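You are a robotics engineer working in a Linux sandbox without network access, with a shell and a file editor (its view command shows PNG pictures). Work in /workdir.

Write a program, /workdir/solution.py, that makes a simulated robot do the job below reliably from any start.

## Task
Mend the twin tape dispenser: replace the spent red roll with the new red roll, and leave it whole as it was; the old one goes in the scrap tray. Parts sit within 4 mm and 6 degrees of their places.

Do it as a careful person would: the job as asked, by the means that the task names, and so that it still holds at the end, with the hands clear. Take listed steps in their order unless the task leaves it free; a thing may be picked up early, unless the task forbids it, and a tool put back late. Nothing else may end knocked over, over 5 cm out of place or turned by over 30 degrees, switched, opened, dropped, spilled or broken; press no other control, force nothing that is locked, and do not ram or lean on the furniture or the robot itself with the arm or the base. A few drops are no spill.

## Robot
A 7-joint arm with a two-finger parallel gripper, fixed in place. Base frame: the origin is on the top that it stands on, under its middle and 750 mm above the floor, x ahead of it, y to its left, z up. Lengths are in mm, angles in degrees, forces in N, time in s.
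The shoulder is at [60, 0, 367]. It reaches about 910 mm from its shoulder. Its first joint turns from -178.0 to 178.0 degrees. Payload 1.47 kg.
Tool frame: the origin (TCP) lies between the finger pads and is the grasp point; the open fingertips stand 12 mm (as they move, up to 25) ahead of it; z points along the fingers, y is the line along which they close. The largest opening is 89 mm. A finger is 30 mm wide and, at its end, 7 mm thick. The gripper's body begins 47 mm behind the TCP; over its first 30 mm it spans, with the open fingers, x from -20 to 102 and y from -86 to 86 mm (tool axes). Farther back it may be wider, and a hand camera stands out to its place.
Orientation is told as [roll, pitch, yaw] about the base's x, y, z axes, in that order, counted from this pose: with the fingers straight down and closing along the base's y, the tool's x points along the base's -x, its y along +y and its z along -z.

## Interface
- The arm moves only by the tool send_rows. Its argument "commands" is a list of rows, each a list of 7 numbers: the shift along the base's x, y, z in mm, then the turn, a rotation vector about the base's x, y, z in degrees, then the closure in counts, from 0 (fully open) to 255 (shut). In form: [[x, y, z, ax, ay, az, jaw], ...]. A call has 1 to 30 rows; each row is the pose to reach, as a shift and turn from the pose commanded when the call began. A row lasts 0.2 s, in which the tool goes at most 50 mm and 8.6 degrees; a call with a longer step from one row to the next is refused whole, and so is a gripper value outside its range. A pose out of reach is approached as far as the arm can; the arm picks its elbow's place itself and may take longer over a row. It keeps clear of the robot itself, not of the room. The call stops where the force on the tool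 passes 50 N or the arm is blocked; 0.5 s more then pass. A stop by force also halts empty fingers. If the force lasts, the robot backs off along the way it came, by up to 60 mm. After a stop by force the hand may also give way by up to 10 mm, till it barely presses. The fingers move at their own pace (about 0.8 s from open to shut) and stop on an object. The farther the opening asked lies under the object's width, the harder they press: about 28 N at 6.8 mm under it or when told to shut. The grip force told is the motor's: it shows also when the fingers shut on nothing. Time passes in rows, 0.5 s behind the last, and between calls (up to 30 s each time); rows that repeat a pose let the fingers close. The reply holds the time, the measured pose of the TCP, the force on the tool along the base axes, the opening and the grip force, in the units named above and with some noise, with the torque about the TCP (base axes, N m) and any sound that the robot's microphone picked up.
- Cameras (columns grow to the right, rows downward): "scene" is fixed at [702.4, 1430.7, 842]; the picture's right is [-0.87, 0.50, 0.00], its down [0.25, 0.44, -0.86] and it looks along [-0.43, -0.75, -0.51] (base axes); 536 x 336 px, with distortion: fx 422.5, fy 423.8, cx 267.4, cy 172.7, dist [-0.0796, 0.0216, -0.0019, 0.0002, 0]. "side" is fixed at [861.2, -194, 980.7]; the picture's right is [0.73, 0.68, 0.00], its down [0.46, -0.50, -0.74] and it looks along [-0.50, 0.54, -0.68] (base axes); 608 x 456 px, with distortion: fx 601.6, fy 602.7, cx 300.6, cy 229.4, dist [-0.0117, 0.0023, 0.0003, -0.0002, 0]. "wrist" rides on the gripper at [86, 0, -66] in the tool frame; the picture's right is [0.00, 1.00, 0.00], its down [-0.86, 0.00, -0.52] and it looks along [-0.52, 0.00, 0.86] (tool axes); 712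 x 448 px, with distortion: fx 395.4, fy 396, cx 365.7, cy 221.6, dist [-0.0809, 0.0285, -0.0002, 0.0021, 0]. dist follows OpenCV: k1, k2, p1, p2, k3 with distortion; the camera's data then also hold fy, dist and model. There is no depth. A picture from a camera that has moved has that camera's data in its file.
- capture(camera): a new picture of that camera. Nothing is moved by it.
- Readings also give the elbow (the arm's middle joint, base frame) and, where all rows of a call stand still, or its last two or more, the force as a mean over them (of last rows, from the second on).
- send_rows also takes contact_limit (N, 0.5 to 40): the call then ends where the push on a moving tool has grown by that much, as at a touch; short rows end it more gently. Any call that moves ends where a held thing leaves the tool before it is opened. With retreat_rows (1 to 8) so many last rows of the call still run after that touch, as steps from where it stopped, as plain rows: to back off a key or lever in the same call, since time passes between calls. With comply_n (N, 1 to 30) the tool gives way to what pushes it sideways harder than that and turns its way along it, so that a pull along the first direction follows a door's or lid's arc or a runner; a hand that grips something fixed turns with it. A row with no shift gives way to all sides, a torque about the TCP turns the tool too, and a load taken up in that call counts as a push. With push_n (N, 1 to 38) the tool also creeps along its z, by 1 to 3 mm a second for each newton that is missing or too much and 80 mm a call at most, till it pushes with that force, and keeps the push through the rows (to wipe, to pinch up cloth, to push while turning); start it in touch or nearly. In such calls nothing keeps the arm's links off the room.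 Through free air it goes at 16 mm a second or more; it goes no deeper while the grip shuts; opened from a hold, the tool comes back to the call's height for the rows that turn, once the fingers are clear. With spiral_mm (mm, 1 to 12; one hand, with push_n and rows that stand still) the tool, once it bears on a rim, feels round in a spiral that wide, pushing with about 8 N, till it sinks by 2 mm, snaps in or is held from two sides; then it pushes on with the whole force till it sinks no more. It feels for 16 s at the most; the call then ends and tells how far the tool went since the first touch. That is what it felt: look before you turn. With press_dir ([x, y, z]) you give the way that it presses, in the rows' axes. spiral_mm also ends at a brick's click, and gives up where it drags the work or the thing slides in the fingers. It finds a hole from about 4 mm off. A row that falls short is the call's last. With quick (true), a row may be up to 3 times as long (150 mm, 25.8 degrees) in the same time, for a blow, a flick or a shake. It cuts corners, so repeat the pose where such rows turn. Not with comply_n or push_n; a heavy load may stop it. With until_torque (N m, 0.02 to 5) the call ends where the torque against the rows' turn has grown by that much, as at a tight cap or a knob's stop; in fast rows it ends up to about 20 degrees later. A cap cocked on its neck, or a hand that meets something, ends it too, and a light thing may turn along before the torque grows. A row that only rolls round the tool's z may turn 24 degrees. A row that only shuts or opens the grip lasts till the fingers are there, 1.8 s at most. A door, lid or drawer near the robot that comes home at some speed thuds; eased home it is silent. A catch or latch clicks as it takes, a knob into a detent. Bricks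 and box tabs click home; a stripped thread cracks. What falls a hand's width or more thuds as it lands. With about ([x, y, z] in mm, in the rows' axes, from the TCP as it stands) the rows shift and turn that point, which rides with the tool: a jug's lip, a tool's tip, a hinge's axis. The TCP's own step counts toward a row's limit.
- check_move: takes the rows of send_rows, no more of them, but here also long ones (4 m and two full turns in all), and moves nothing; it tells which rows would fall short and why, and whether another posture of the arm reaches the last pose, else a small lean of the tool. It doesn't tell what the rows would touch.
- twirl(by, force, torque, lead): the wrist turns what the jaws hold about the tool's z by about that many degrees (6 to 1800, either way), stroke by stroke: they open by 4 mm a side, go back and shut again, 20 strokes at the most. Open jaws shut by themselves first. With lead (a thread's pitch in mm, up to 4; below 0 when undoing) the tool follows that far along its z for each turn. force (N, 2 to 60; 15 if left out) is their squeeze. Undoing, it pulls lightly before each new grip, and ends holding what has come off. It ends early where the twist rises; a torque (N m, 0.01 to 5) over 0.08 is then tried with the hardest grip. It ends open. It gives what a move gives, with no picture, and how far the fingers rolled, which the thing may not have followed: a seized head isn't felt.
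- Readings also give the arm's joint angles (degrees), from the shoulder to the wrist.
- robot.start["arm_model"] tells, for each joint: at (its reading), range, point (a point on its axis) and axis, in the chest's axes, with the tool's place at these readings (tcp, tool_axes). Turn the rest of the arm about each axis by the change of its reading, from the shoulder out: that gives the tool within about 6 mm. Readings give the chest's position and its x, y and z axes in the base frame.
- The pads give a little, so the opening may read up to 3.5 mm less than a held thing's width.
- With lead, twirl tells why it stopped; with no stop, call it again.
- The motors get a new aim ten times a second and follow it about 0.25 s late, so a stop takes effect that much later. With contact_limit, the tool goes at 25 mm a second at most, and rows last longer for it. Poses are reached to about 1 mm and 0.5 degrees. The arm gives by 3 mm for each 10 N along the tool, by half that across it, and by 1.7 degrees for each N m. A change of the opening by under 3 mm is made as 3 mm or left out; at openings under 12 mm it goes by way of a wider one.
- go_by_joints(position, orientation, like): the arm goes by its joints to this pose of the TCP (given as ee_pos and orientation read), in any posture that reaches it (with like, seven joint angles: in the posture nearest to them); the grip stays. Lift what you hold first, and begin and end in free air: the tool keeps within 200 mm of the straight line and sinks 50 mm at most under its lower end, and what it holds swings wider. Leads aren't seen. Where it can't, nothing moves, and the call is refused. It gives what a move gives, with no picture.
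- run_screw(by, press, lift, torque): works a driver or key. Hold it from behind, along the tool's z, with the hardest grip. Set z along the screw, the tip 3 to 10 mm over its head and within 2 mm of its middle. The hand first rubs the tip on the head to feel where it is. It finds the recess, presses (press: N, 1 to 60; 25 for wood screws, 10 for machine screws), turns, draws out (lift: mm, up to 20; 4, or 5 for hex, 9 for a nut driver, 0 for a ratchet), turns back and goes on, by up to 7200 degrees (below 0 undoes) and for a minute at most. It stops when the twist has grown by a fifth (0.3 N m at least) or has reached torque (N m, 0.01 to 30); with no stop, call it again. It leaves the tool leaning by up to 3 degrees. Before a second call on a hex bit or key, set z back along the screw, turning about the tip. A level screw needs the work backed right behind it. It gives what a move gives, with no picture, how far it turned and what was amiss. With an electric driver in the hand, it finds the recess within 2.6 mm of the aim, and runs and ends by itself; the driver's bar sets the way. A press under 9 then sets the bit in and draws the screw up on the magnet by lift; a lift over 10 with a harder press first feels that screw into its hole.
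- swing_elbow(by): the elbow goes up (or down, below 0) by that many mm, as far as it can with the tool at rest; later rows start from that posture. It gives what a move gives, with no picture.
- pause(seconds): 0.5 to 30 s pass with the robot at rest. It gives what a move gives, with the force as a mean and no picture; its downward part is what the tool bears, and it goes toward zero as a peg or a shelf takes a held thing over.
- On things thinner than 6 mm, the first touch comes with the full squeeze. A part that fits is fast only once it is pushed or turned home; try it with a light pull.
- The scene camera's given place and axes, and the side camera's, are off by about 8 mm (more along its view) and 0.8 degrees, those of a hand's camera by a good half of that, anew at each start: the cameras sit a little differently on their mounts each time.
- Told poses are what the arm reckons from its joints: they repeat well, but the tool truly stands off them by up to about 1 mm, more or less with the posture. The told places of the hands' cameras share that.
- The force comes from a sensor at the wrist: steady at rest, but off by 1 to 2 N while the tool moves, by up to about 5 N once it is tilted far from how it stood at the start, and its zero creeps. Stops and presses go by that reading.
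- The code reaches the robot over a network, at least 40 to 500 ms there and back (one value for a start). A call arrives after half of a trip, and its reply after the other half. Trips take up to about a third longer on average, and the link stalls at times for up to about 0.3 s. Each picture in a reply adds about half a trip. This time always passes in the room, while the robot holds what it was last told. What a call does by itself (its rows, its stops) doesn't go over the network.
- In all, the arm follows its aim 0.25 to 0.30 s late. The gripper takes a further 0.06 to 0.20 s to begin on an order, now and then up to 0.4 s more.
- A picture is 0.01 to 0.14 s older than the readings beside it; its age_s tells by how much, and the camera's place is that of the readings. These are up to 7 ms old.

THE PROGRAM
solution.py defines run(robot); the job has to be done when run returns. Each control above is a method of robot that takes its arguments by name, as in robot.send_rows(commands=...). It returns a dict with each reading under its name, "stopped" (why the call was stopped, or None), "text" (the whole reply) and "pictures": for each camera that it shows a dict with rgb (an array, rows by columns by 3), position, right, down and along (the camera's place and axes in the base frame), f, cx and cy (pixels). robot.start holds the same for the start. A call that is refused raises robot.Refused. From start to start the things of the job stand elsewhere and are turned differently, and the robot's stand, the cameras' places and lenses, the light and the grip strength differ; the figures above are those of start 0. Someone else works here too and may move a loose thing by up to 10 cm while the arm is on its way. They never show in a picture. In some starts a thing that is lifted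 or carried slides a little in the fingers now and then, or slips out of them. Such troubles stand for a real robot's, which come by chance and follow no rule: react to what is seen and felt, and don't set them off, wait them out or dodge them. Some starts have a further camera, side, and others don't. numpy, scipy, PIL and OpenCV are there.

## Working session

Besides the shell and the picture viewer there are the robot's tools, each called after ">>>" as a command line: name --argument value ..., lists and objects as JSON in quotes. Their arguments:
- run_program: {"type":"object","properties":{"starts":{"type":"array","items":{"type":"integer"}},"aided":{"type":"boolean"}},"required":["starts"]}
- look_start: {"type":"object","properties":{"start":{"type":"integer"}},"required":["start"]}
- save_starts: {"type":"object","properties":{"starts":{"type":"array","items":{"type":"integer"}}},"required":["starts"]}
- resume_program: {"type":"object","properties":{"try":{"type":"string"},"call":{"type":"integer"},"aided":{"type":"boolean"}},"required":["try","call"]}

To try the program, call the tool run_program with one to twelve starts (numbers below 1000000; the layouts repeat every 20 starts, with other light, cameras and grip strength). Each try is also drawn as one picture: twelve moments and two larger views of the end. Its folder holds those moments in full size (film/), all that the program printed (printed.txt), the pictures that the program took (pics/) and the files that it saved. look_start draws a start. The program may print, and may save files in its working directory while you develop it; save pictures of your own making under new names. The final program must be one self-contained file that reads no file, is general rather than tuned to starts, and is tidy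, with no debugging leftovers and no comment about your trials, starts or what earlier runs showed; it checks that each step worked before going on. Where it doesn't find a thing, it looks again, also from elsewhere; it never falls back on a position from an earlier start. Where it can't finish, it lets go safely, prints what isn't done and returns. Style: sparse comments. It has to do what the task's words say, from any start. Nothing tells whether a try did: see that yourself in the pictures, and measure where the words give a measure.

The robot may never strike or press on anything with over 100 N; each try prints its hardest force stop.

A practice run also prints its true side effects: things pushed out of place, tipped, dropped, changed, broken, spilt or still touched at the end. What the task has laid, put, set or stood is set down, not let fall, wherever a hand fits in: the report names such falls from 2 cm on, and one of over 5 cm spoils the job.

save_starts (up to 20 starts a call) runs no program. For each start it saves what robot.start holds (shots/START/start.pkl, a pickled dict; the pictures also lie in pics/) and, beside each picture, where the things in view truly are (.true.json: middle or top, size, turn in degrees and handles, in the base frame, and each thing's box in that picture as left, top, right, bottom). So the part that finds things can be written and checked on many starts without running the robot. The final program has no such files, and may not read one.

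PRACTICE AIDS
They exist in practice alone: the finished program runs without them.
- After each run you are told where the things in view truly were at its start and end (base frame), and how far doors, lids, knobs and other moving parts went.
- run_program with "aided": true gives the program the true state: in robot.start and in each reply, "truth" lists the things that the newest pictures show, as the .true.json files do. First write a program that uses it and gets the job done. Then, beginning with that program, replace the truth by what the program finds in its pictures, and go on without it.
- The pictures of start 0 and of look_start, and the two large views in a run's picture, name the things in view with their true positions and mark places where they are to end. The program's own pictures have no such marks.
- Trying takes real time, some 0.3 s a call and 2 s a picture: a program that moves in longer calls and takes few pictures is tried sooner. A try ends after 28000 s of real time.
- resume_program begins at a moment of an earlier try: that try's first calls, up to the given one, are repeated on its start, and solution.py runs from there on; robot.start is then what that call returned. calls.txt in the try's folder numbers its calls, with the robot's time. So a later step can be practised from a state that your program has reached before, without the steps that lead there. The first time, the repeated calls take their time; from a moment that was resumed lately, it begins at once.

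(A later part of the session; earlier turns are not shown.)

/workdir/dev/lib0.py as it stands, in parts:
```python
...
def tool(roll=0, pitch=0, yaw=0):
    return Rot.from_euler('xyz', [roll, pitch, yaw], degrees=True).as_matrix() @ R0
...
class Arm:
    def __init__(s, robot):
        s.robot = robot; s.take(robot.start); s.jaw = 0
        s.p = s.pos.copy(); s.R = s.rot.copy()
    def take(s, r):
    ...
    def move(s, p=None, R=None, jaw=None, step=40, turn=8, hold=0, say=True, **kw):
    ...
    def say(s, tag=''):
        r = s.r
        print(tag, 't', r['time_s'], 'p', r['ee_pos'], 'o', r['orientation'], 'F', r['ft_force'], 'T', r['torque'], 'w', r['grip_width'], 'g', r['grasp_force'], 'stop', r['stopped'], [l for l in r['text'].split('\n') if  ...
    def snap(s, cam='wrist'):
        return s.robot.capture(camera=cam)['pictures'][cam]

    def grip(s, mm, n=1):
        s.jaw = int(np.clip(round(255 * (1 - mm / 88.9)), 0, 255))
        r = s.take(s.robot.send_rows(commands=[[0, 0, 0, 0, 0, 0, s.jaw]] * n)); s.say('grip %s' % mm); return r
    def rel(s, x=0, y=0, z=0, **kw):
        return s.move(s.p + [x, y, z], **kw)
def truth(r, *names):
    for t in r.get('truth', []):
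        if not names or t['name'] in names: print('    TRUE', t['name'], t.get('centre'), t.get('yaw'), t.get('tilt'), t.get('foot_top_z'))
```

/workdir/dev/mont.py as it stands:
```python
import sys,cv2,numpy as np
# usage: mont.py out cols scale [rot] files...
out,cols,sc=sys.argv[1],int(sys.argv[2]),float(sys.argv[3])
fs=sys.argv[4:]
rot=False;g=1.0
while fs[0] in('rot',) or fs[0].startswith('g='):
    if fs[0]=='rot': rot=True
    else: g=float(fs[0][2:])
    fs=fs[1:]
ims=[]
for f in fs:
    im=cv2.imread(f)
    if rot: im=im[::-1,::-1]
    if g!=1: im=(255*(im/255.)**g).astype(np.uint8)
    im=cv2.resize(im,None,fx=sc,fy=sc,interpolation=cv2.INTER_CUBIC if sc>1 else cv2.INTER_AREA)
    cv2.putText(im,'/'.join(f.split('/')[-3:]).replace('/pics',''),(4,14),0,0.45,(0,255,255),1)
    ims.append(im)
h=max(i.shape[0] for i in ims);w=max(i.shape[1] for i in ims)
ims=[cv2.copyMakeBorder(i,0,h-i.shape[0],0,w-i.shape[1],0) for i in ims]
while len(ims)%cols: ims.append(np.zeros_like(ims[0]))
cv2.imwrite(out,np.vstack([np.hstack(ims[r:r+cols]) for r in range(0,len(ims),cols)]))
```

View /tmp/a.png

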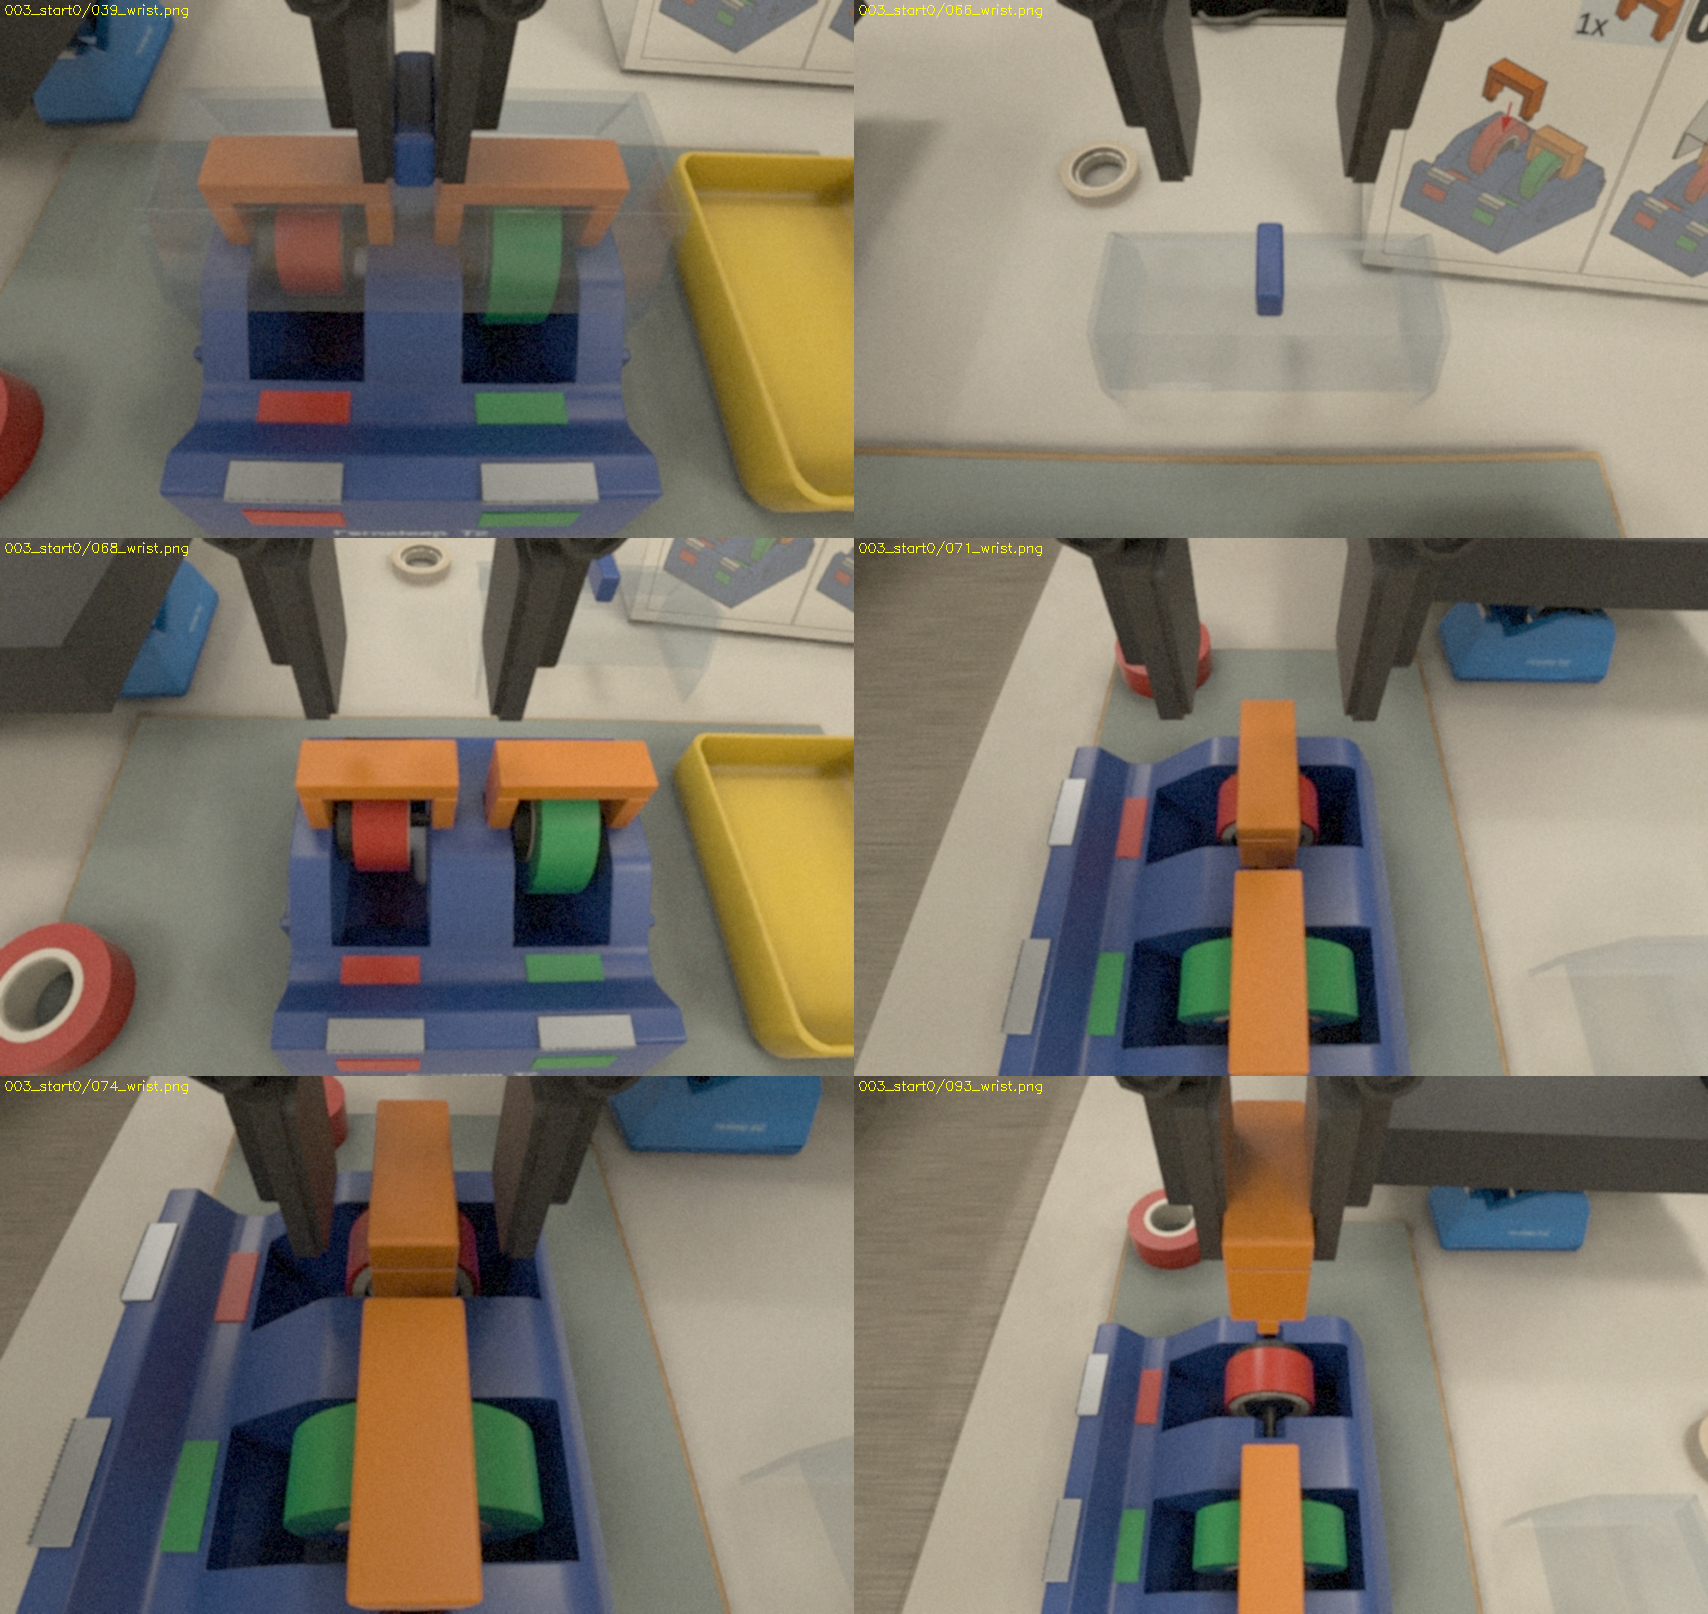

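```bash
cd /workdir && python3 - <<'E'
s=open('dev/lib0.py').read()
s=s.replace("s.jaw = 0\n","s.jaw = 255 if robot.start['grasp_force'] > 5 else int(round(255 * (1 - s.width / 88.9)))\n")
s=s.replace("'stop', r['stopped'], [l for l in r['text'].split('\\n') if l","'STOP' if r['stopped'] else '', [l.replace('mean force','mf')[:110] for l in r['text'].split('\\n') if 'changed by as much' not in l and l")
open('dev/lib0.py','w').write(s)
E
cat > dev/e3.py <<'E'
def run(robot):
    a = Arm(robot)
    a.move([180, 240, 170]); a.snap()
    a.move([140, 250, 70]); a.snap('side')
    a.move([140, 250, 40], step=2, contact_limit=3); a.snap()
    a.grip(50); r=a.rel(z=40); a.snap(); truth(a.robot.capture(camera='side'),'spool clip')
    a.move([140, 250, 150])
    a.move([180, 329, 130]); a.grip(88.9); a.snap()
    a.move([180, 350, 110], tool(0,0,-90)); a.snap()
    a.move([180, 329, 130], tool(0,0,-180)); a.snap()
    a.move([160, 329, 115], tool(0,20,-180)); a.snap()
    a.move([180, 329, 130], tool(0,0,-90)); a.grip(47)
    a.move([179.5, 328.5, 85]); a.snap()
    a.move([179.5, 328.5, 70], step=2, contact_limit=4); a.snap()
    a.grip(0); a.snap()
    for k in range(4):
        a.rel(z=2, hold=2)
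    a.rel(z=80); a.snap(); truth(a.robot.capture(camera='side'),'ribbed spool','spent red roll')
E
cat dev/lib0.py dev/e3.py > solution.py
```

```text
(no output)
```

>>> resume_program --try "003_start0" --call 76 --aided true

```text
start 0: the program ran to its end; ended at 148 s after 35 calls; force stops 0; side effects: spent roll is still touched; picture: runs/004_start0/film.png
truly, at the start (base frame, mm): ribbed spool middle [180.0, 391.0, 54.0], turned 64.0 degrees; ribbed spool middle [180.0, 329.0, 54.0], turned 67.0 degrees; green roll middle [180.0, 391.0, 54.0], turned 64.0 degrees; spool clip middle [180.0, 391.0, 74.0], turned 90.0 degrees; red roll middle [240.0, 200.0, 20.0], turned 159.0 degrees; spool clip middle [180.0, 329.0, 74.0], turned 90.0 degrees; dust hood middle [179.0, 360.0, 77.0], turned 90.0 degrees; spent red roll middle [180.0, 329.0, 54.0], turned 67.0 degrees; scrap tray top [190.0, 522.0, 14.0], turned 90.0 degrees; twin tape dispenser middle [200.0, 360.0, 37.0], turned 90.0 degrees; tape work board middle [180.0, 380.0, 5.0], turned 90.0 degrees; scrap tray middle [190.0, 522.0, 24.0], turned 90.0 degrees
truly, at the end (base frame, mm): ribbed spool middle [179.0, 390.0, 54.0], turned 178.0 degrees; ribbed spool middle [179.0, 328.0, 140.0], turned -3.0 degrees; green roll middle [179.0, 390.0, 54.0], turned 178.0 degrees; spool clip middle [179.0, 390.0, 74.0], turned 90.0 degrees; red roll middle [240.0, 200.0, 20.0], turned 159.0 degrees; spool clip middle [140.0, 249.0, 27.0], turned 90.0 degrees; dust hood middle [30.0, 440.0, 35.0], turned 90.0 degrees; spent red roll middle [179.0, 328.0, 140.0], turned -4.0 degrees; scrap tray top [190.0, 522.0, 14.0], turned 90.0 degrees; twin tape dispenser middle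 [199.0, 359.0, 37.0], turned 90.0 degrees; tape work board middle [180.0, 380.0, 5.0], turned 90.0 degrees; scrap tray middle [190.0, 522.0, 24.0], turned 90.0 degrees; tape spool middle [1.0, 174.0, 33.0], turned 118.0 degrees; tape dispenser middle [16.0, 174.0, 22.0], turned 91.0 degrees; nearly used-up tape roll middle [1.0, 171.0, 33.0], turned 106.0 degrees; full tape roll middle [-67.0, 343.0, 6.0], turned 90.0 degrees
.1, 0.1, -90.1] F [0.4, -0.2, 0.1] T [0.02, 0.06, 0.0] w 49.7 g 0.2  ['mf: [0.34, -0.03, 0.11]']
 t 116.8 p [139.8, 249.4, 92.6] o [0.0, 0.2, -89.9] F [0.4, -0.1, 0.1] T [0.01, 0.06, 0.0] w 49.7 g 0.0  []
    TRUE spool clip [179.0, 390.0, 74.0] 90.0 0 [57.0, 91.0]
    TRUE spool clip [141.0, 249.0, 27.0] 90.0 1 [10.0, 44.0]
 t 118.6 p [139.2, 250.5, 149.9] o [0.0, 0.3, -90.0] F [0.3, 0.0, 0.0] T [-0.01, 0.04, 0.0] w 49.7 g 0.1  []
 t 120.8 p [178.7, 329.0, 130.5] o [0.0, 0.1, -90.0] F [0.4, -0.2, 0.1] T [0.02, 0.06, 0.0] w 49.7 g 0.1  []
grip 88.9 t 122.2 p [178.8, 329.1, 130.6] o [0.0, 0.1, -90.0] F [0.5, -0.1, -0.1] T [0.01, 0.07, 0.0] w 88.6 g 0.2  ['mf: [0.44, -0.04, -0.02]']
 t 123.5 p [178.6, 350.6, 111.0] o [0.0, 0.1, -90.1] F [0.4, 0.0, 0.2] T [0.0, 0.06, 0.0] w 88.9 g 0.0  []
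 t 127.1 p [178.4, 328.7, 130.7] o [-0.3, 0.2, 180.0] F [0.4, -0.3, 0.0] T [0.04, 0.05, -0.01] w 88.6 g 0.1  []
 t 128.7 p [159.1, 329.1, 115.4] o [-0.3, 20.2, 179.9] F [0.6, -0.1, 0.2] T [0.0, 0.09, 0.0] w 88.9 g 0.0  []
 t 132.3 p [178.4, 329.5, 130.9] o [-0.2, 0.1, -90.0] F [0.6, -0.2, 0.3] T [0.02, 0.09, -0.01] w 88.9 g 0.1  []
grip 47 t 133.9 p [178.5, 329.4, 130.8] o [-0.2, 0.1, -90.0] F [0.5, 0.0, 0.2] T [0.0, 0.08, -0.01] w 47.2 g 0.1  ['mf: [0.48, -0.17, 0.12]']
 t 135.1 p [177.8, 328.5, 85.5] o [-0.2, 0.1, -90.1] F [0.3, 0.1, 0.3] T [-0.02, 0.04, 0.0] w 47.2 g 0.1  []
 t 137.6 p [178.1, 328.6, 75.4] o [-0.3, 0.1, -90.0] F [0.5, -0.2, 0.1] T [0.02, 0.07, 0.0] w 47.2 g 0.4 STOP []
grip 0 t 139.3 p [178.9, 329.0, 76.5] o [-0.2, 0.2, -90.0] F [2.2, -1.2, 3.2] T [-0.01, 0.01, 0.01] w 36.7 g 27.7  ['mf: [1.44, -0.79, 2.57]']
 t 141.0 p [179.0, 328.4, 77.2] o [-0.2, 0.1, -90.0] F [3.0, -0.9, 0.3] T [0.03, -0.03, 0.02] w 36.7 g 28.1  ['mf: [2.97, -0.33, -0.11]']
 t 142.4 p [179.0, 328.9, 79.2] o [-0.2, 0.2, -90.0] F [3.1, 0.2, -0.7] T [0.01, 0.01, 0.01] w 36.7 g 28.1  ['mf: [3.02, 0.15, -0.68]']
 t 143.7 p [178.9, 327.8, 80.9] o [-0.2, 0.1, -90.0] F [2.8, 0.0, -0.5] T [-0.01, 0.01, 0.01] w 36.7 g 28.3  ['mf: [2.73, 0.09, -0.48]']
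 t 145.1 p [178.7, 328.6, 83.4] o [-0.2, 0.1, -90.0] F [2.9, -0.2, 1.2] T [-0.02, 0.01, 0.01] w 36.7 g 27.9  ['mf: [2.99, -0.16, 0.89]']
 t 147.2 p [179.6, 328.8, 162.7] o [-0.3, 0.2, -90.0] F [0.6, -0.1, -0.2] T [0.0, 0.08, -0.01] w 36.7 g 27.8  []
    TRUE ribbed spool [179.0, 390.0, 54.0] 178.0 90 [39.0, 69.0]
    TRUE ribbed spool [179.0, 328.0, 140.0] -3.0 90 [125.0, 155.0]
    TRUE spent red roll [179.0, 328.0, 140.0] -4.0 90 [121.0, 158.0]
```

```bash
cd /workdir; P=runs/004_start0/pics; ls $P/*wrist.png | xargs -n1 basename | tr '\n' ' '; head -4 runs/004_start0/printed.txt; F=($(ls $P/*wrist.png)); python3 dev/mont.py /tmp/a.png 2 1.2 rot g=0.6 ${F[@]: -10:1} ${F[@]: -9:1} ${F[@]: -7:1} ${F[@]: -5:1} ${F[@]: -2:1} ${F[@]: -1:1}
```

```text
097_wrist.png 102_wrist.png 105_wrist.png 111_wrist.png 113_wrist.png 115_wrist.png 118_wrist.png 123_wrist.png 125_wrist.png 127_wrist.png 134_wrist.png  t 108.1 p [180.2, 239.8, 170.4] o [-0.1, 0.4, -90.1] F [0.1, 0.3, -0.2] T [-0.04, 0.0, 0.0] w 17.6 g 27.9  []
 t 110.1 p [139.7, 249.7, 70.1] o [0.1, 0.1, -90.1] F [0.3, -0.1, -0.3] T [0.02, 0.04, 0.0] w 17.6 g 27.9  []
 t 113.4 p [140.6, 249.6, 52.7] o [0.1, 0.1, -90.1] F [0.3, -0.1, 0.0] T [0.01, 0.04, 0.0] w 17.6 g 28.1 STOP []
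grip 50 t 115.0 p [140.6, 249.7, 52.7] o [0.1, 0.1, -90.1] F [0.4, -0.2, 0.1] T [0.02, 0.06, 0.0] w 49.7 g 0.2  ['mf: [0.34, -0.03, 0.11]']
```

View /tmp/a.png

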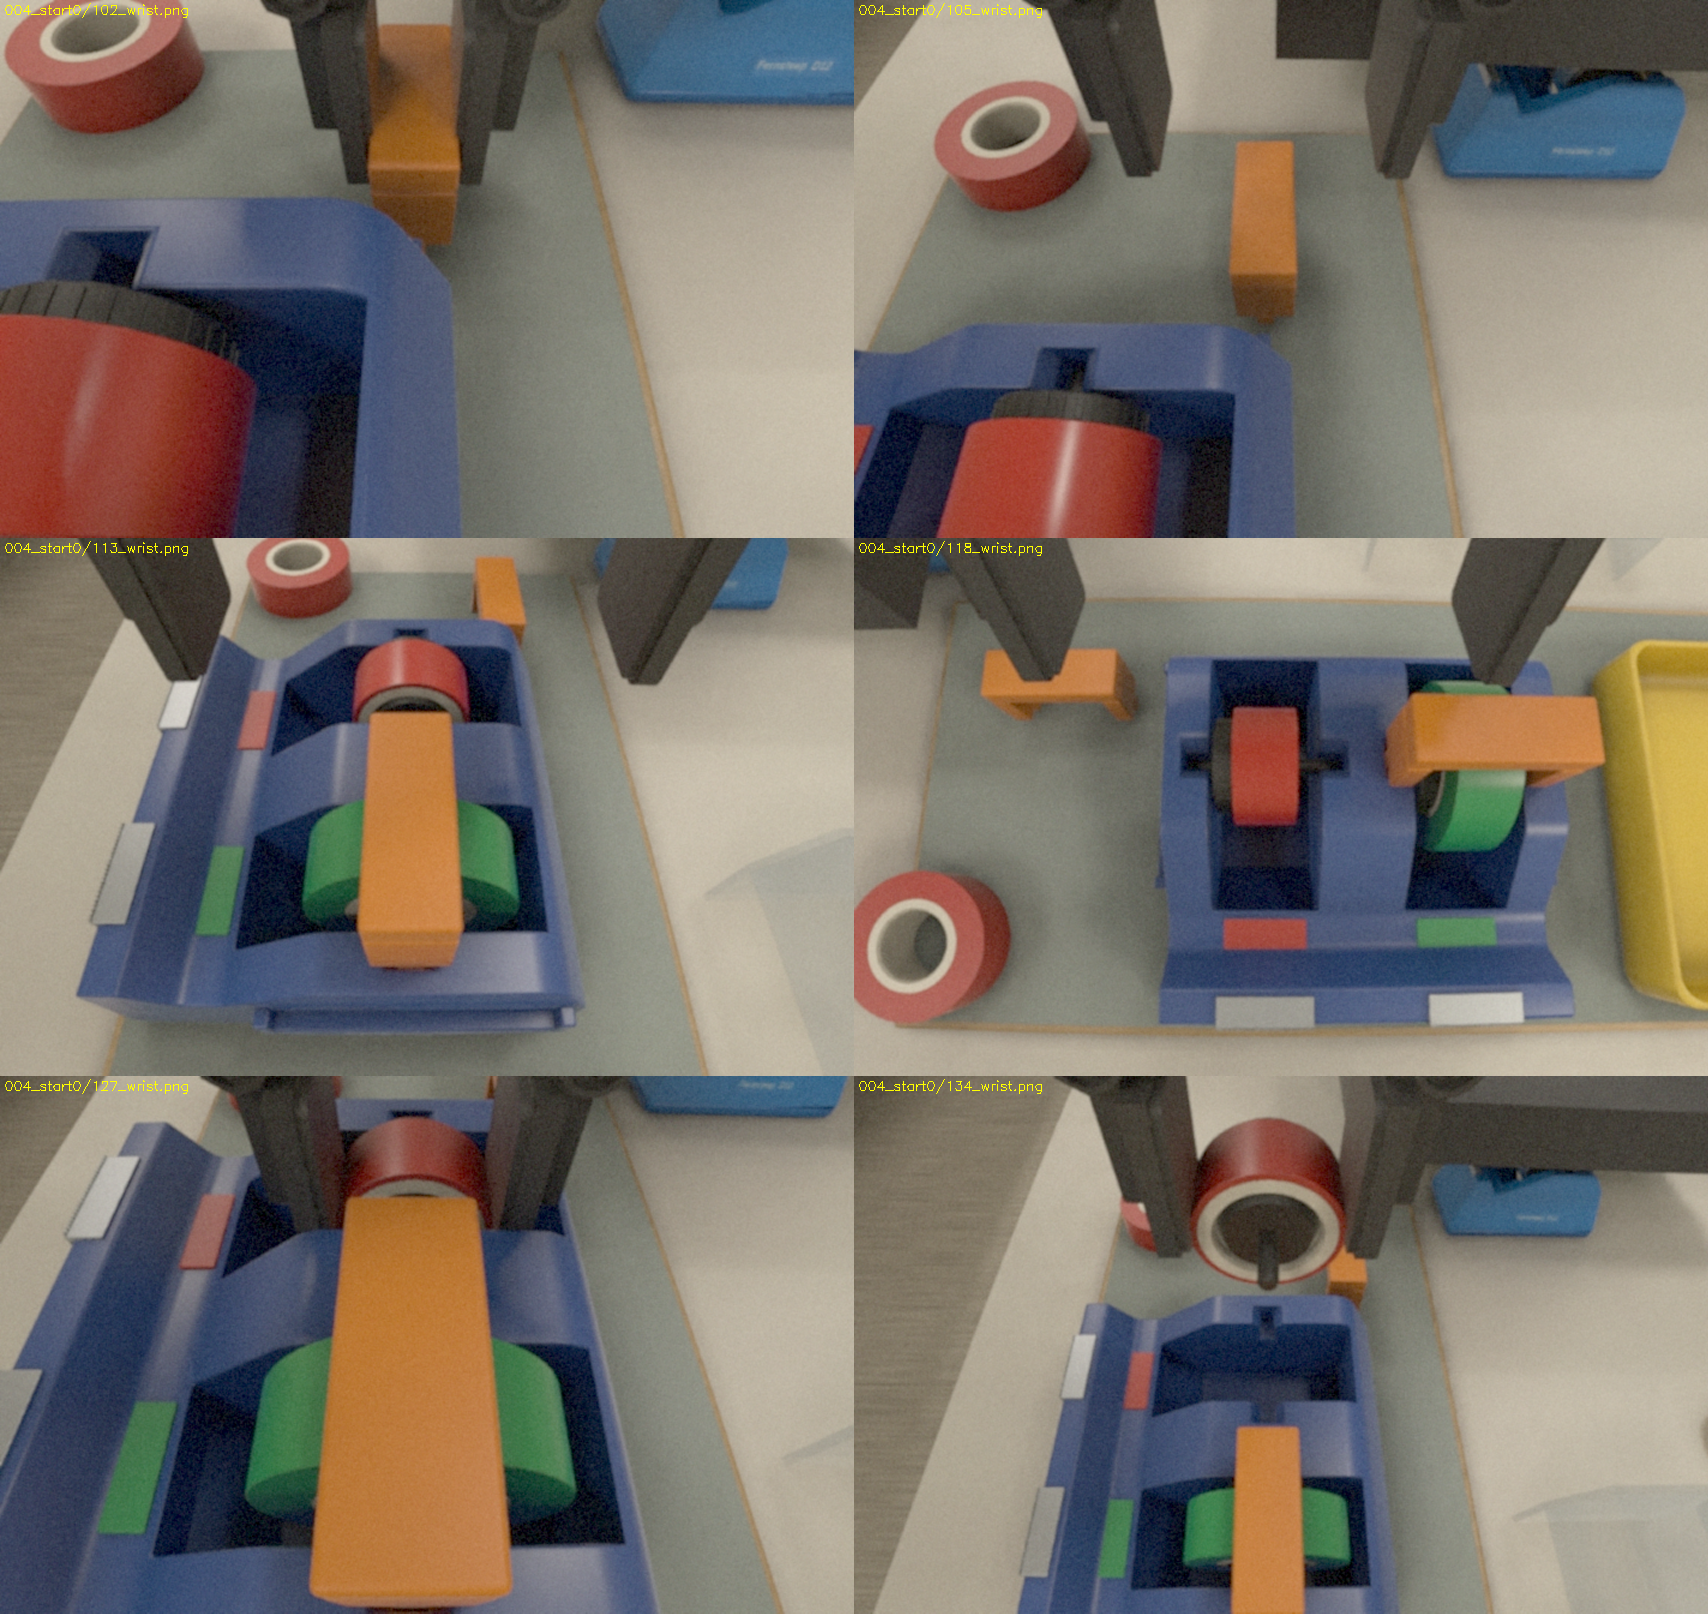

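```bash
cd /workdir && cat >> dev/lib0.py <<'E'
def aim(az, lean=0): return tool(0, lean, az - 180)
def tip(w): return np.interp(w, [0, 20, 40, 55, 70, 89], [25, 25.3, 24.2, 22.1, 18.5, 12])
def at(C, R, w, d, s=0): return np.array(C, float) - R[:, 2] * (tip(w) - d) + R[:, 0] * s
E
cat > dev/e4.py <<'E'
def run(robot):
    a = Arm(robot)
    T=lambda: truth(a.robot.capture(camera='wrist'),'ribbed spool','spent red roll')
    a.move([215, 522, 150], aim(180))
    a.move([215, 522, 70])
    a.move([215, 522, 45], step=1.5, contact_limit=3)
    a.grip(52); T()
    a.rel(z=70); a.robot.pause(seconds=3); T()
    a.move(R=aim(90)); a.move(R=aim(0)); T()
    R=aim(0,-38); C=np.array([215,522,32.5])
    p=at(C,R,37,5,3)
    a.move(p-R[:,2]*30+[0,0,40],R); T()
    a.move(p-R[:,2]*30)
    a.move(p,step=3,contact_limit=4); T()
    a.grip(0); T()
    a.rel(z=100); a.move(R=aim(80,0))
    R=aim(160,52); C=np.array([160,522,14+24+10])
    p=at(C,R,37,5,3)
    a.move(p+[0,0,60],R); T(); a.snap('side')
    a.move(p); a.snap('scene')
    a.move(p-[0,0,15],step=1.5,contact_limit=3); T()
    for k in range(16):
        r=a.rel(z=-1.5,hold=2)
        if 'heard' in r['text'] or a.force[2]>38: break
    T()
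E
cat dev/lib0.py dev/e4.py > solution.py
```

```text
(no output)
```

>>> resume_program --try "004_start0" --call 111 --aided true

```text
start 0: the program ran to its end; ended at 216 s after 44 calls; force stops 0; side effects: spent roll is still touched; core tray is still touched; picture: runs/005_start0/film.png
truly, at the start (base frame, mm): ribbed spool middle [180.0, 391.0, 54.0], turned 64.0 degrees; ribbed spool middle [180.0, 329.0, 54.0], turned 67.0 degrees; green roll middle [180.0, 391.0, 54.0], turned 64.0 degrees; spool clip middle [180.0, 391.0, 74.0], turned 90.0 degrees; red roll middle [240.0, 200.0, 20.0], turned 159.0 degrees; spool clip middle [180.0, 329.0, 74.0], turned 90.0 degrees; dust hood middle [179.0, 360.0, 77.0], turned 90.0 degrees; spent red roll middle [180.0, 329.0, 54.0], turned 67.0 degrees; scrap tray top [190.0, 522.0, 14.0], turned 90.0 degrees; twin tape dispenser middle [200.0, 360.0, 37.0], turned 90.0 degrees; tape work board middle [180.0, 380.0, 5.0], turned 90.0 degrees; scrap tray middle [190.0, 522.0, 24.0], turned 90.0 degrees
truly, at the end (base frame, mm): ribbed spool middle [179.0, 390.0, 54.0], turned -178.0 degrees; ribbed spool middle [159.0, 522.0, 38.0], turned 162.0 degrees; green roll middle [179.0, 390.0, 54.0], turned -178.0 degrees; spool clip middle [179.0, 390.0, 74.0], turned 90.0 degrees; red roll middle [240.0, 201.0, 20.0], turned 159.0 degrees; spool clip middle [140.0, 249.0, 27.0], turned 90.0 degrees; dust hood middle [30.0, 440.0, 35.0], turned 90.0 degrees; spent red roll middle [159.0, 522.0, 27.0], turned 162.0 degrees; scrap tray top [190.0, 523.0, 14.0], turned 90.0 degrees; scrap tray middle [190.0, 523.0, 24.0], turned 90.0 degrees; tape work board middle [180.0,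 381.0, 5.0], turned 90.0 degrees; twin tape dispenser middle [199.0, 360.0, 37.0], turned 90.0 degrees; blue cleaning cloth middle [163.0, 646.0, -147.0], its own corners [[306.0, 520.0, -147.0], [292.0, 780.0, -147.0], [29.0, 768.0, -147.0], [43.0, 509.0, -146.0]], 100% lying open; full tape roll middle [-67.0, 343.0, 6.0], turned 90.0 degrees; tape dispenser leaflet middle [-80.0, 706.0, 133.0], turned 84.0 degrees; top pedestal drawer middle [135.0, 645.0, -246.0], slid to 0.0 (shut 0.0, open 405.0)
truly, parts that move: top pedestal drawer slides from 0 (shut) to 405 (open) mm: 0 at the start, 0 to 0 on the way, 0 at the end
ll [158.0, 522.0, 37.0] 162.0 180 [28.0, 47.0]
 t 194.8 p [172.4, 517.1, 49.6] o [-0.2, 51.8, -20.2] F [-0.4, 0.1, -0.1] T [-0.02, -0.03, -0.01] w 36.7 g 27.9  ['mf: [-0.2, -0.03, 0.0]']
 t 196.2 p [172.4, 517.2, 47.3] o [-0.2, 51.8, -20.2] F [-0.1, 0.0, 0.1] T [-0.01, -0.02, -0.01] w 36.7 g 27.8  ['mf: [-0.14, -0.03, 0.0]']
 t 197.6 p [172.2, 517.0, 46.4] o [-0.2, 51.8, -20.2] F [0.0, 0.0, -0.1] T [0.0, 0.01, -0.01] w 36.7 g 28.1  ['mf: [-0.12, 0.01, 0.04]']
 t 198.9 p [172.4, 517.0, 45.3] o [-0.2, 51.8, -20.2] F [0.0, -0.1, 0.1] T [-0.01, -0.01, -0.02] w 36.7 g 27.9  ['mf: [-0.21, -0.01, 0.03]']
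 t 200.3 p [172.3, 517.0, 42.9] o [-0.2, 51.8, -20.2] F [-0.3, 0.1, 0.1] T [-0.02, -0.03, -0.01] w 36.7 g 27.7  ['mf: [-0.29, 0.07, 0.0]']
 t 201.7 p [172.2, 517.1, 42.2] o [-0.2, 51.8, -20.2] F [0.1, -0.1, 0.2] T [-0.01, -0.02, -0.01] w 36.7 g 28.0  ['mf: [-0.02, -0.09, 0.06]']
 t 203.0 p [172.5, 517.3, 40.6] o [-0.1, 51.9, -20.2] F [-0.1, -0.1, 0.7] T [0.01, -0.02, -0.02] w 36.7 g 27.8  ['mf: [-0.01, -0.29, 0.72]']
 t 204.4 p [172.5, 517.2, 40.5] o [-0.1, 51.9, -20.1] F [-0.1, -1.4, 2.9] T [0.03, 0.0, -0.05] w 36.7 g 28.1  ['mf: [-0.15, -1.2, 2.77]']
 t 205.7 p [172.6, 517.3, 40.5] o [-0.1, 52.0, -20.1] F [-0.1, -3.2, 7.3] T [0.0, 0.06, -0.04] w 36.7 g 28.2  ['mf: [-0.1, -3.35, 7.43]']
 t 207.1 p [172.6, 517.3, 40.5] o [-0.1, 52.0, -20.1] F [-0.1, -4.6, 9.9] T [0.0, 0.05, -0.08] w 36.7 g 28.1  ['mf: [-0.16, -4.43, 9.77]']
 t 208.4 p [172.6, 517.3, 40.4] o [-0.1, 52.1, -20.1] F [-0.2, -6.4, 14.4] T [-0.05, 0.1, -0.07] w 36.7 g 28.1  ['mf: [-0.15, -6.53, 14.24]']
 t 209.8 p [172.6, 517.4, 40.4] o [-0.1, 52.2, -20.1] F [-0.1, -7.5, 16.6] T [-0.06, 0.14, -0.09] w 36.7 g 27.7  ['mf: [-0.16, -7.62, 16.66]']
 t 211.2 p [172.7, 517.4, 40.3] o [-0.2, 52.3, -20.2] F [-0.1, -9.5, 21.3] T [-0.11, 0.17, -0.11] w 36.7 g 27.6  ['mf: [-0.08, -9.75, 21.15]']
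 t 212.6 p [172.7, 517.5, 40.3] o [-0.2, 52.3, -20.2] F [-0.1, -10.7, 23.6] T [-0.11, 0.2, -0.13] w 36.7 g 28.0  ['mf: [-0.13, -10.83, 23.6]']
 t 213.9 p [172.8, 517.6, 40.3] o [-0.2, 52.4, -20.2] F [-0.1, -12.9, 28.2] T [-0.14, 0.23, -0.16] w 36.7 g 28.0  ['mf: [-0.1, -12.96, 27.99]']
 t 215.3 p [172.8, 517.7, 40.2] o [-0.2, 52.5, -20.2] F [-0.1, -14.1, 30.6] T [-0.15, 0.24, -0.16] w 36.7 g 28.0  ['mf: [-0.12, -14.1, 30.46]']
    TRUE ribbed spool [179.0, 390.0, 54.0] -178.0 90 [39.0, 69.0]
    TRUE ribbed spool [159.0, 522.0, 38.0] 162.0 178 [13.0, 62.0]
    TRUE spent red roll [159.0, 522.0, 27.0] 162.0 179 [17.0, 37.0]
```

```bash
cd /workdir; R=runs/005_start0; grep -v '391\|390.0' $R/printed.txt | head -42 | cut -c1-200; P=$R/pics;  F=($(ls $P/*wrist.png)); echo ${#F[@]};  python3 dev/mont.py /tmp/a.png 3 0.85 rot g=0.6 ${F[@]: -9}; python3 dev/mont.py /tmp/b.png 2 1.5 g=0.7 $(ls $P/*side.png | tail -1) $(ls $P/*scene.png | tail -1)
```

```text
 t 151.0 p [214.6, 522.1, 150.5] o [0.1, 0.1, 0.1] F [0.6, -0.2, 0.1] T [0.04, 0.09, 0.0] w 36.7 g 27.9  []
 t 152.3 p [214.1, 521.9, 69.9] o [0.1, 0.1, -0.1] F [0.5, -0.1, 0.1] T [0.01, 0.08, -0.01] w 36.7 g 28.2  []
 t 155.5 p [214.5, 522.3, 55.0] o [0.1, 0.1, -0.1] F [0.5, 0.0, 0.5] T [0.01, 0.05, -0.01] w 36.7 g 27.3 STOP []
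grip 52 t 156.8 p [214.4, 522.2, 55.0] o [0.1, 0.1, -0.1] F [0.5, -0.1, 0.2] T [0.01, 0.07, -0.01] w 51.8 g 0.2  ['mf: [0.54, 0.02, 0.26]']
    TRUE ribbed spool [215.0, 524.0, 32.0] -90.0 90 [16.0, 49.0]
    TRUE spent red roll [215.0, 524.0, 32.0] -90.0 90 [12.0, 53.0]
 t 158.4 p [214.1, 521.7, 124.2] o [0.1, 0.1, -0.1] F [0.6, -0.1, 0.0] T [0.02, 0.09, -0.01] w 51.8 g 0.1  []
    TRUE ribbed spool [215.0, 524.0, 32.0] -90.0 90 [16.0, 49.0]
    TRUE spent red roll [215.0, 524.0, 32.0] -90.0 90 [12.0, 53.0]
 t 165.6 p [215.8, 522.1, 124.9] o [0.0, -0.2, -90.1] F [0.7, 0.0, 0.1] T [0.01, 0.11, 0.01] w 51.8 g 0.0  []
 t 169.0 p [214.8, 522.0, 125.2] o [-0.1, -0.3, -180.0] F [0.8, 0.1, 0.1] T [-0.02, 0.12, -0.01] w 51.8 g 0.2  []
    TRUE ribbed spool [215.0, 524.0, 32.0] -90.0 90 [16.0, 49.0]
    TRUE spent red roll [215.0, 524.0, 32.0] -90.0 90 [12.0, 53.0]
 t 171.8 p [247.5, 521.7, 109.7] o [0.2, -38.1, -179.9] F [0.2, -0.1, 0.0] T [0.0, 0.03, -0.01] w 51.8 g 0.0  []
    TRUE ribbed spool [215.0, 524.0, 32.0] -90.0 90 [16.0, 49.0]
    TRUE spent red roll [215.0, 524.0, 32.0] -90.0 90 [12.0, 53.0]
 t 173.9 p [247.1, 521.6, 70.4] o [0.2, -38.1, -179.9] F [0.1, 0.1, 0.1] T [-0.02, 0.0, 0.0] w 51.8 g 0.0  []
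 t 176.9 p [228.8, 521.4, 46.9] o [0.3, -38.1, -179.9] F [0.3, 0.2, 0.0] T [-0.03, 0.04, 0.02] w 51.8 g 0.3  []
    TRUE ribbed spool [215.0, 524.0, 32.0] -90.0 90 [16.0, 49.0]
    TRUE spent red roll [215.0, 524.0, 32.0] -90.0 90 [12.0, 53.0]
grip 0 t 178.6 p [229.1, 521.5, 47.1] o [0.2, -38.1, -179.9] F [0.2, -0.1, 0.1] T [0.01, 0.04, -0.01] w 36.7 g 28.1  ['mf: [0.22, 0.07, -0.02]']
    TRUE ribbed spool [215.0, 521.0, 33.0] 93.0 90 [17.0, 48.0]
    TRUE spent red roll [215.0, 521.0, 33.0] 93.0 90 [13.0, 52.0]
 t 181.1 p [229.0, 521.7, 145.4] o [0.0, -38.1, -179.9] F [0.3, -0.1, -0.2] T [0.01, 0.04, -0.02] w 36.7 g 28.1  []
 t 184.2 p [227.9, 521.7, 145.4] o [0.1, -0.2, -100.0] F [0.5, -0.1, -0.1] T [0.0, 0.07, 0.0] w 36.7 g 27.7  []
 t 187.3 p [172.4, 517.0, 122.1] o [0.2, 51.8, -19.9] F [-0.4, 0.2, 0.2] T [-0.02, -0.06, -0.01] w 36.7 g 27.8  []
    TRUE ribbed spool [159.0, 522.0, 108.0] 162.0 180 [84.0, 132.0]
    TRUE spent red roll [159.0, 522.0, 108.0] 162.0 180 [99.0, 118.0]
 t 189.9 p [173.2, 517.3, 63.1] o [-0.2, 51.8, -20.2] F [-0.1, -0.1, -0.3] T [0.01, 0.01, -0.03] w 36.7 g 27.7  []
 t 193.1 p [172.5, 517.2, 50.8] o [-0.2, 51.8, -20.2] F [-0.1, -0.1, -0.1] T [0.0, -0.01, -0.03] w 36.7 g 28.0 STOP ['heard: pop']
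    TRUE ribbed spool [159.0, 522.0, 39.0] 162.0 180 [14.0, 63.0]
    TRUE spent red roll [158.0, 522.0, 37.0] 162.0 180 [28.0, 47.0]
 t 194.8 p [172.4, 517.1, 49.6] o [-0.2, 51.8, -20.2] F [-0.4, 0.1, -0.1] T [-0.02, -0.03, -0.01] w 36.7 g 27.9  ['mf: [-0.2, -0.03, 0.0]']
 t 196.2 p [172.4, 517.2, 47.3] o [-0.2, 51.8, -20.2] F [-0.1, 0.0, 0.1] T [-0.01, -0.02, -0.01] w 36.7 g 27.8  ['mf: [-0.14, -0.03, 0.0]']
 t 197.6 p [172.2, 517.0, 46.4] o [-0.2, 51.8, -20.2] F [0.0, 0.0, -0.1] T [0.0, 0.01, -0.01] w 36.7 g 28.1  ['mf: [-0.12, 0.01, 0.04]']
 t 198.9 p [172.4, 517.0, 45.3] o [-0.2, 51.8, -20.2] F [0.0, -0.1, 0.1] T [-0.01, -0.01, -0.02] w 36.7 g 27.9  ['mf: [-0.21, -0.01, 0.03]']
 t 200.3 p [172.3, 517.0, 42.9] o [-0.2, 51.8, -20.2] F [-0.3, 0.1, 0.1] T [-0.02, -0.03, -0.01] w 36.7 g 27.7  ['mf: [-0.29, 0.07, 0.0]']
 t 201.7 p [172.2, 517.1, 42.2] o [-0.2, 51.8, -20.2] F [0.1, -0.1, 0.2] T [-0.01, -0.02, -0.01] w 36.7 g 28.0  ['mf: [-0.02, -0.09, 0.06]']
 t 203.0 p [172.5, 517.3, 40.6] o [-0.1, 51.9, -20.2] F [-0.1, -0.1, 0.7] T [0.01, -0.02, -0.02] w 36.7 g 27.8  ['mf: [-0.01, -0.29, 0.72]']
 t 204.4 p [172.5, 517.2, 40.5] o [-0.1, 51.9, -20.1] F [-0.1, -1.4, 2.9] T [0.03, 0.0, -0.05] w 36.7 g 28.1  ['mf: [-0.15, -1.2, 2.77]']
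 t 205.7 p [172.6, 517.3, 40.5] o [-0.1, 52.0, -20.1] F [-0.1, -3.2, 7.3] T [0.0, 0.06, -0.04] w 36.7 g 28.2  ['mf: [-0.1, -3.35, 7.43]']
 t 207.1 p [172.6, 517.3, 40.5] o [-0.1, 52.0, -20.1] F [-0.1, -4.6, 9.9] T [0.0, 0.05, -0.08] w 36.7 g 28.1  ['mf: [-0.16, -4.43, 9.77]']
9
```

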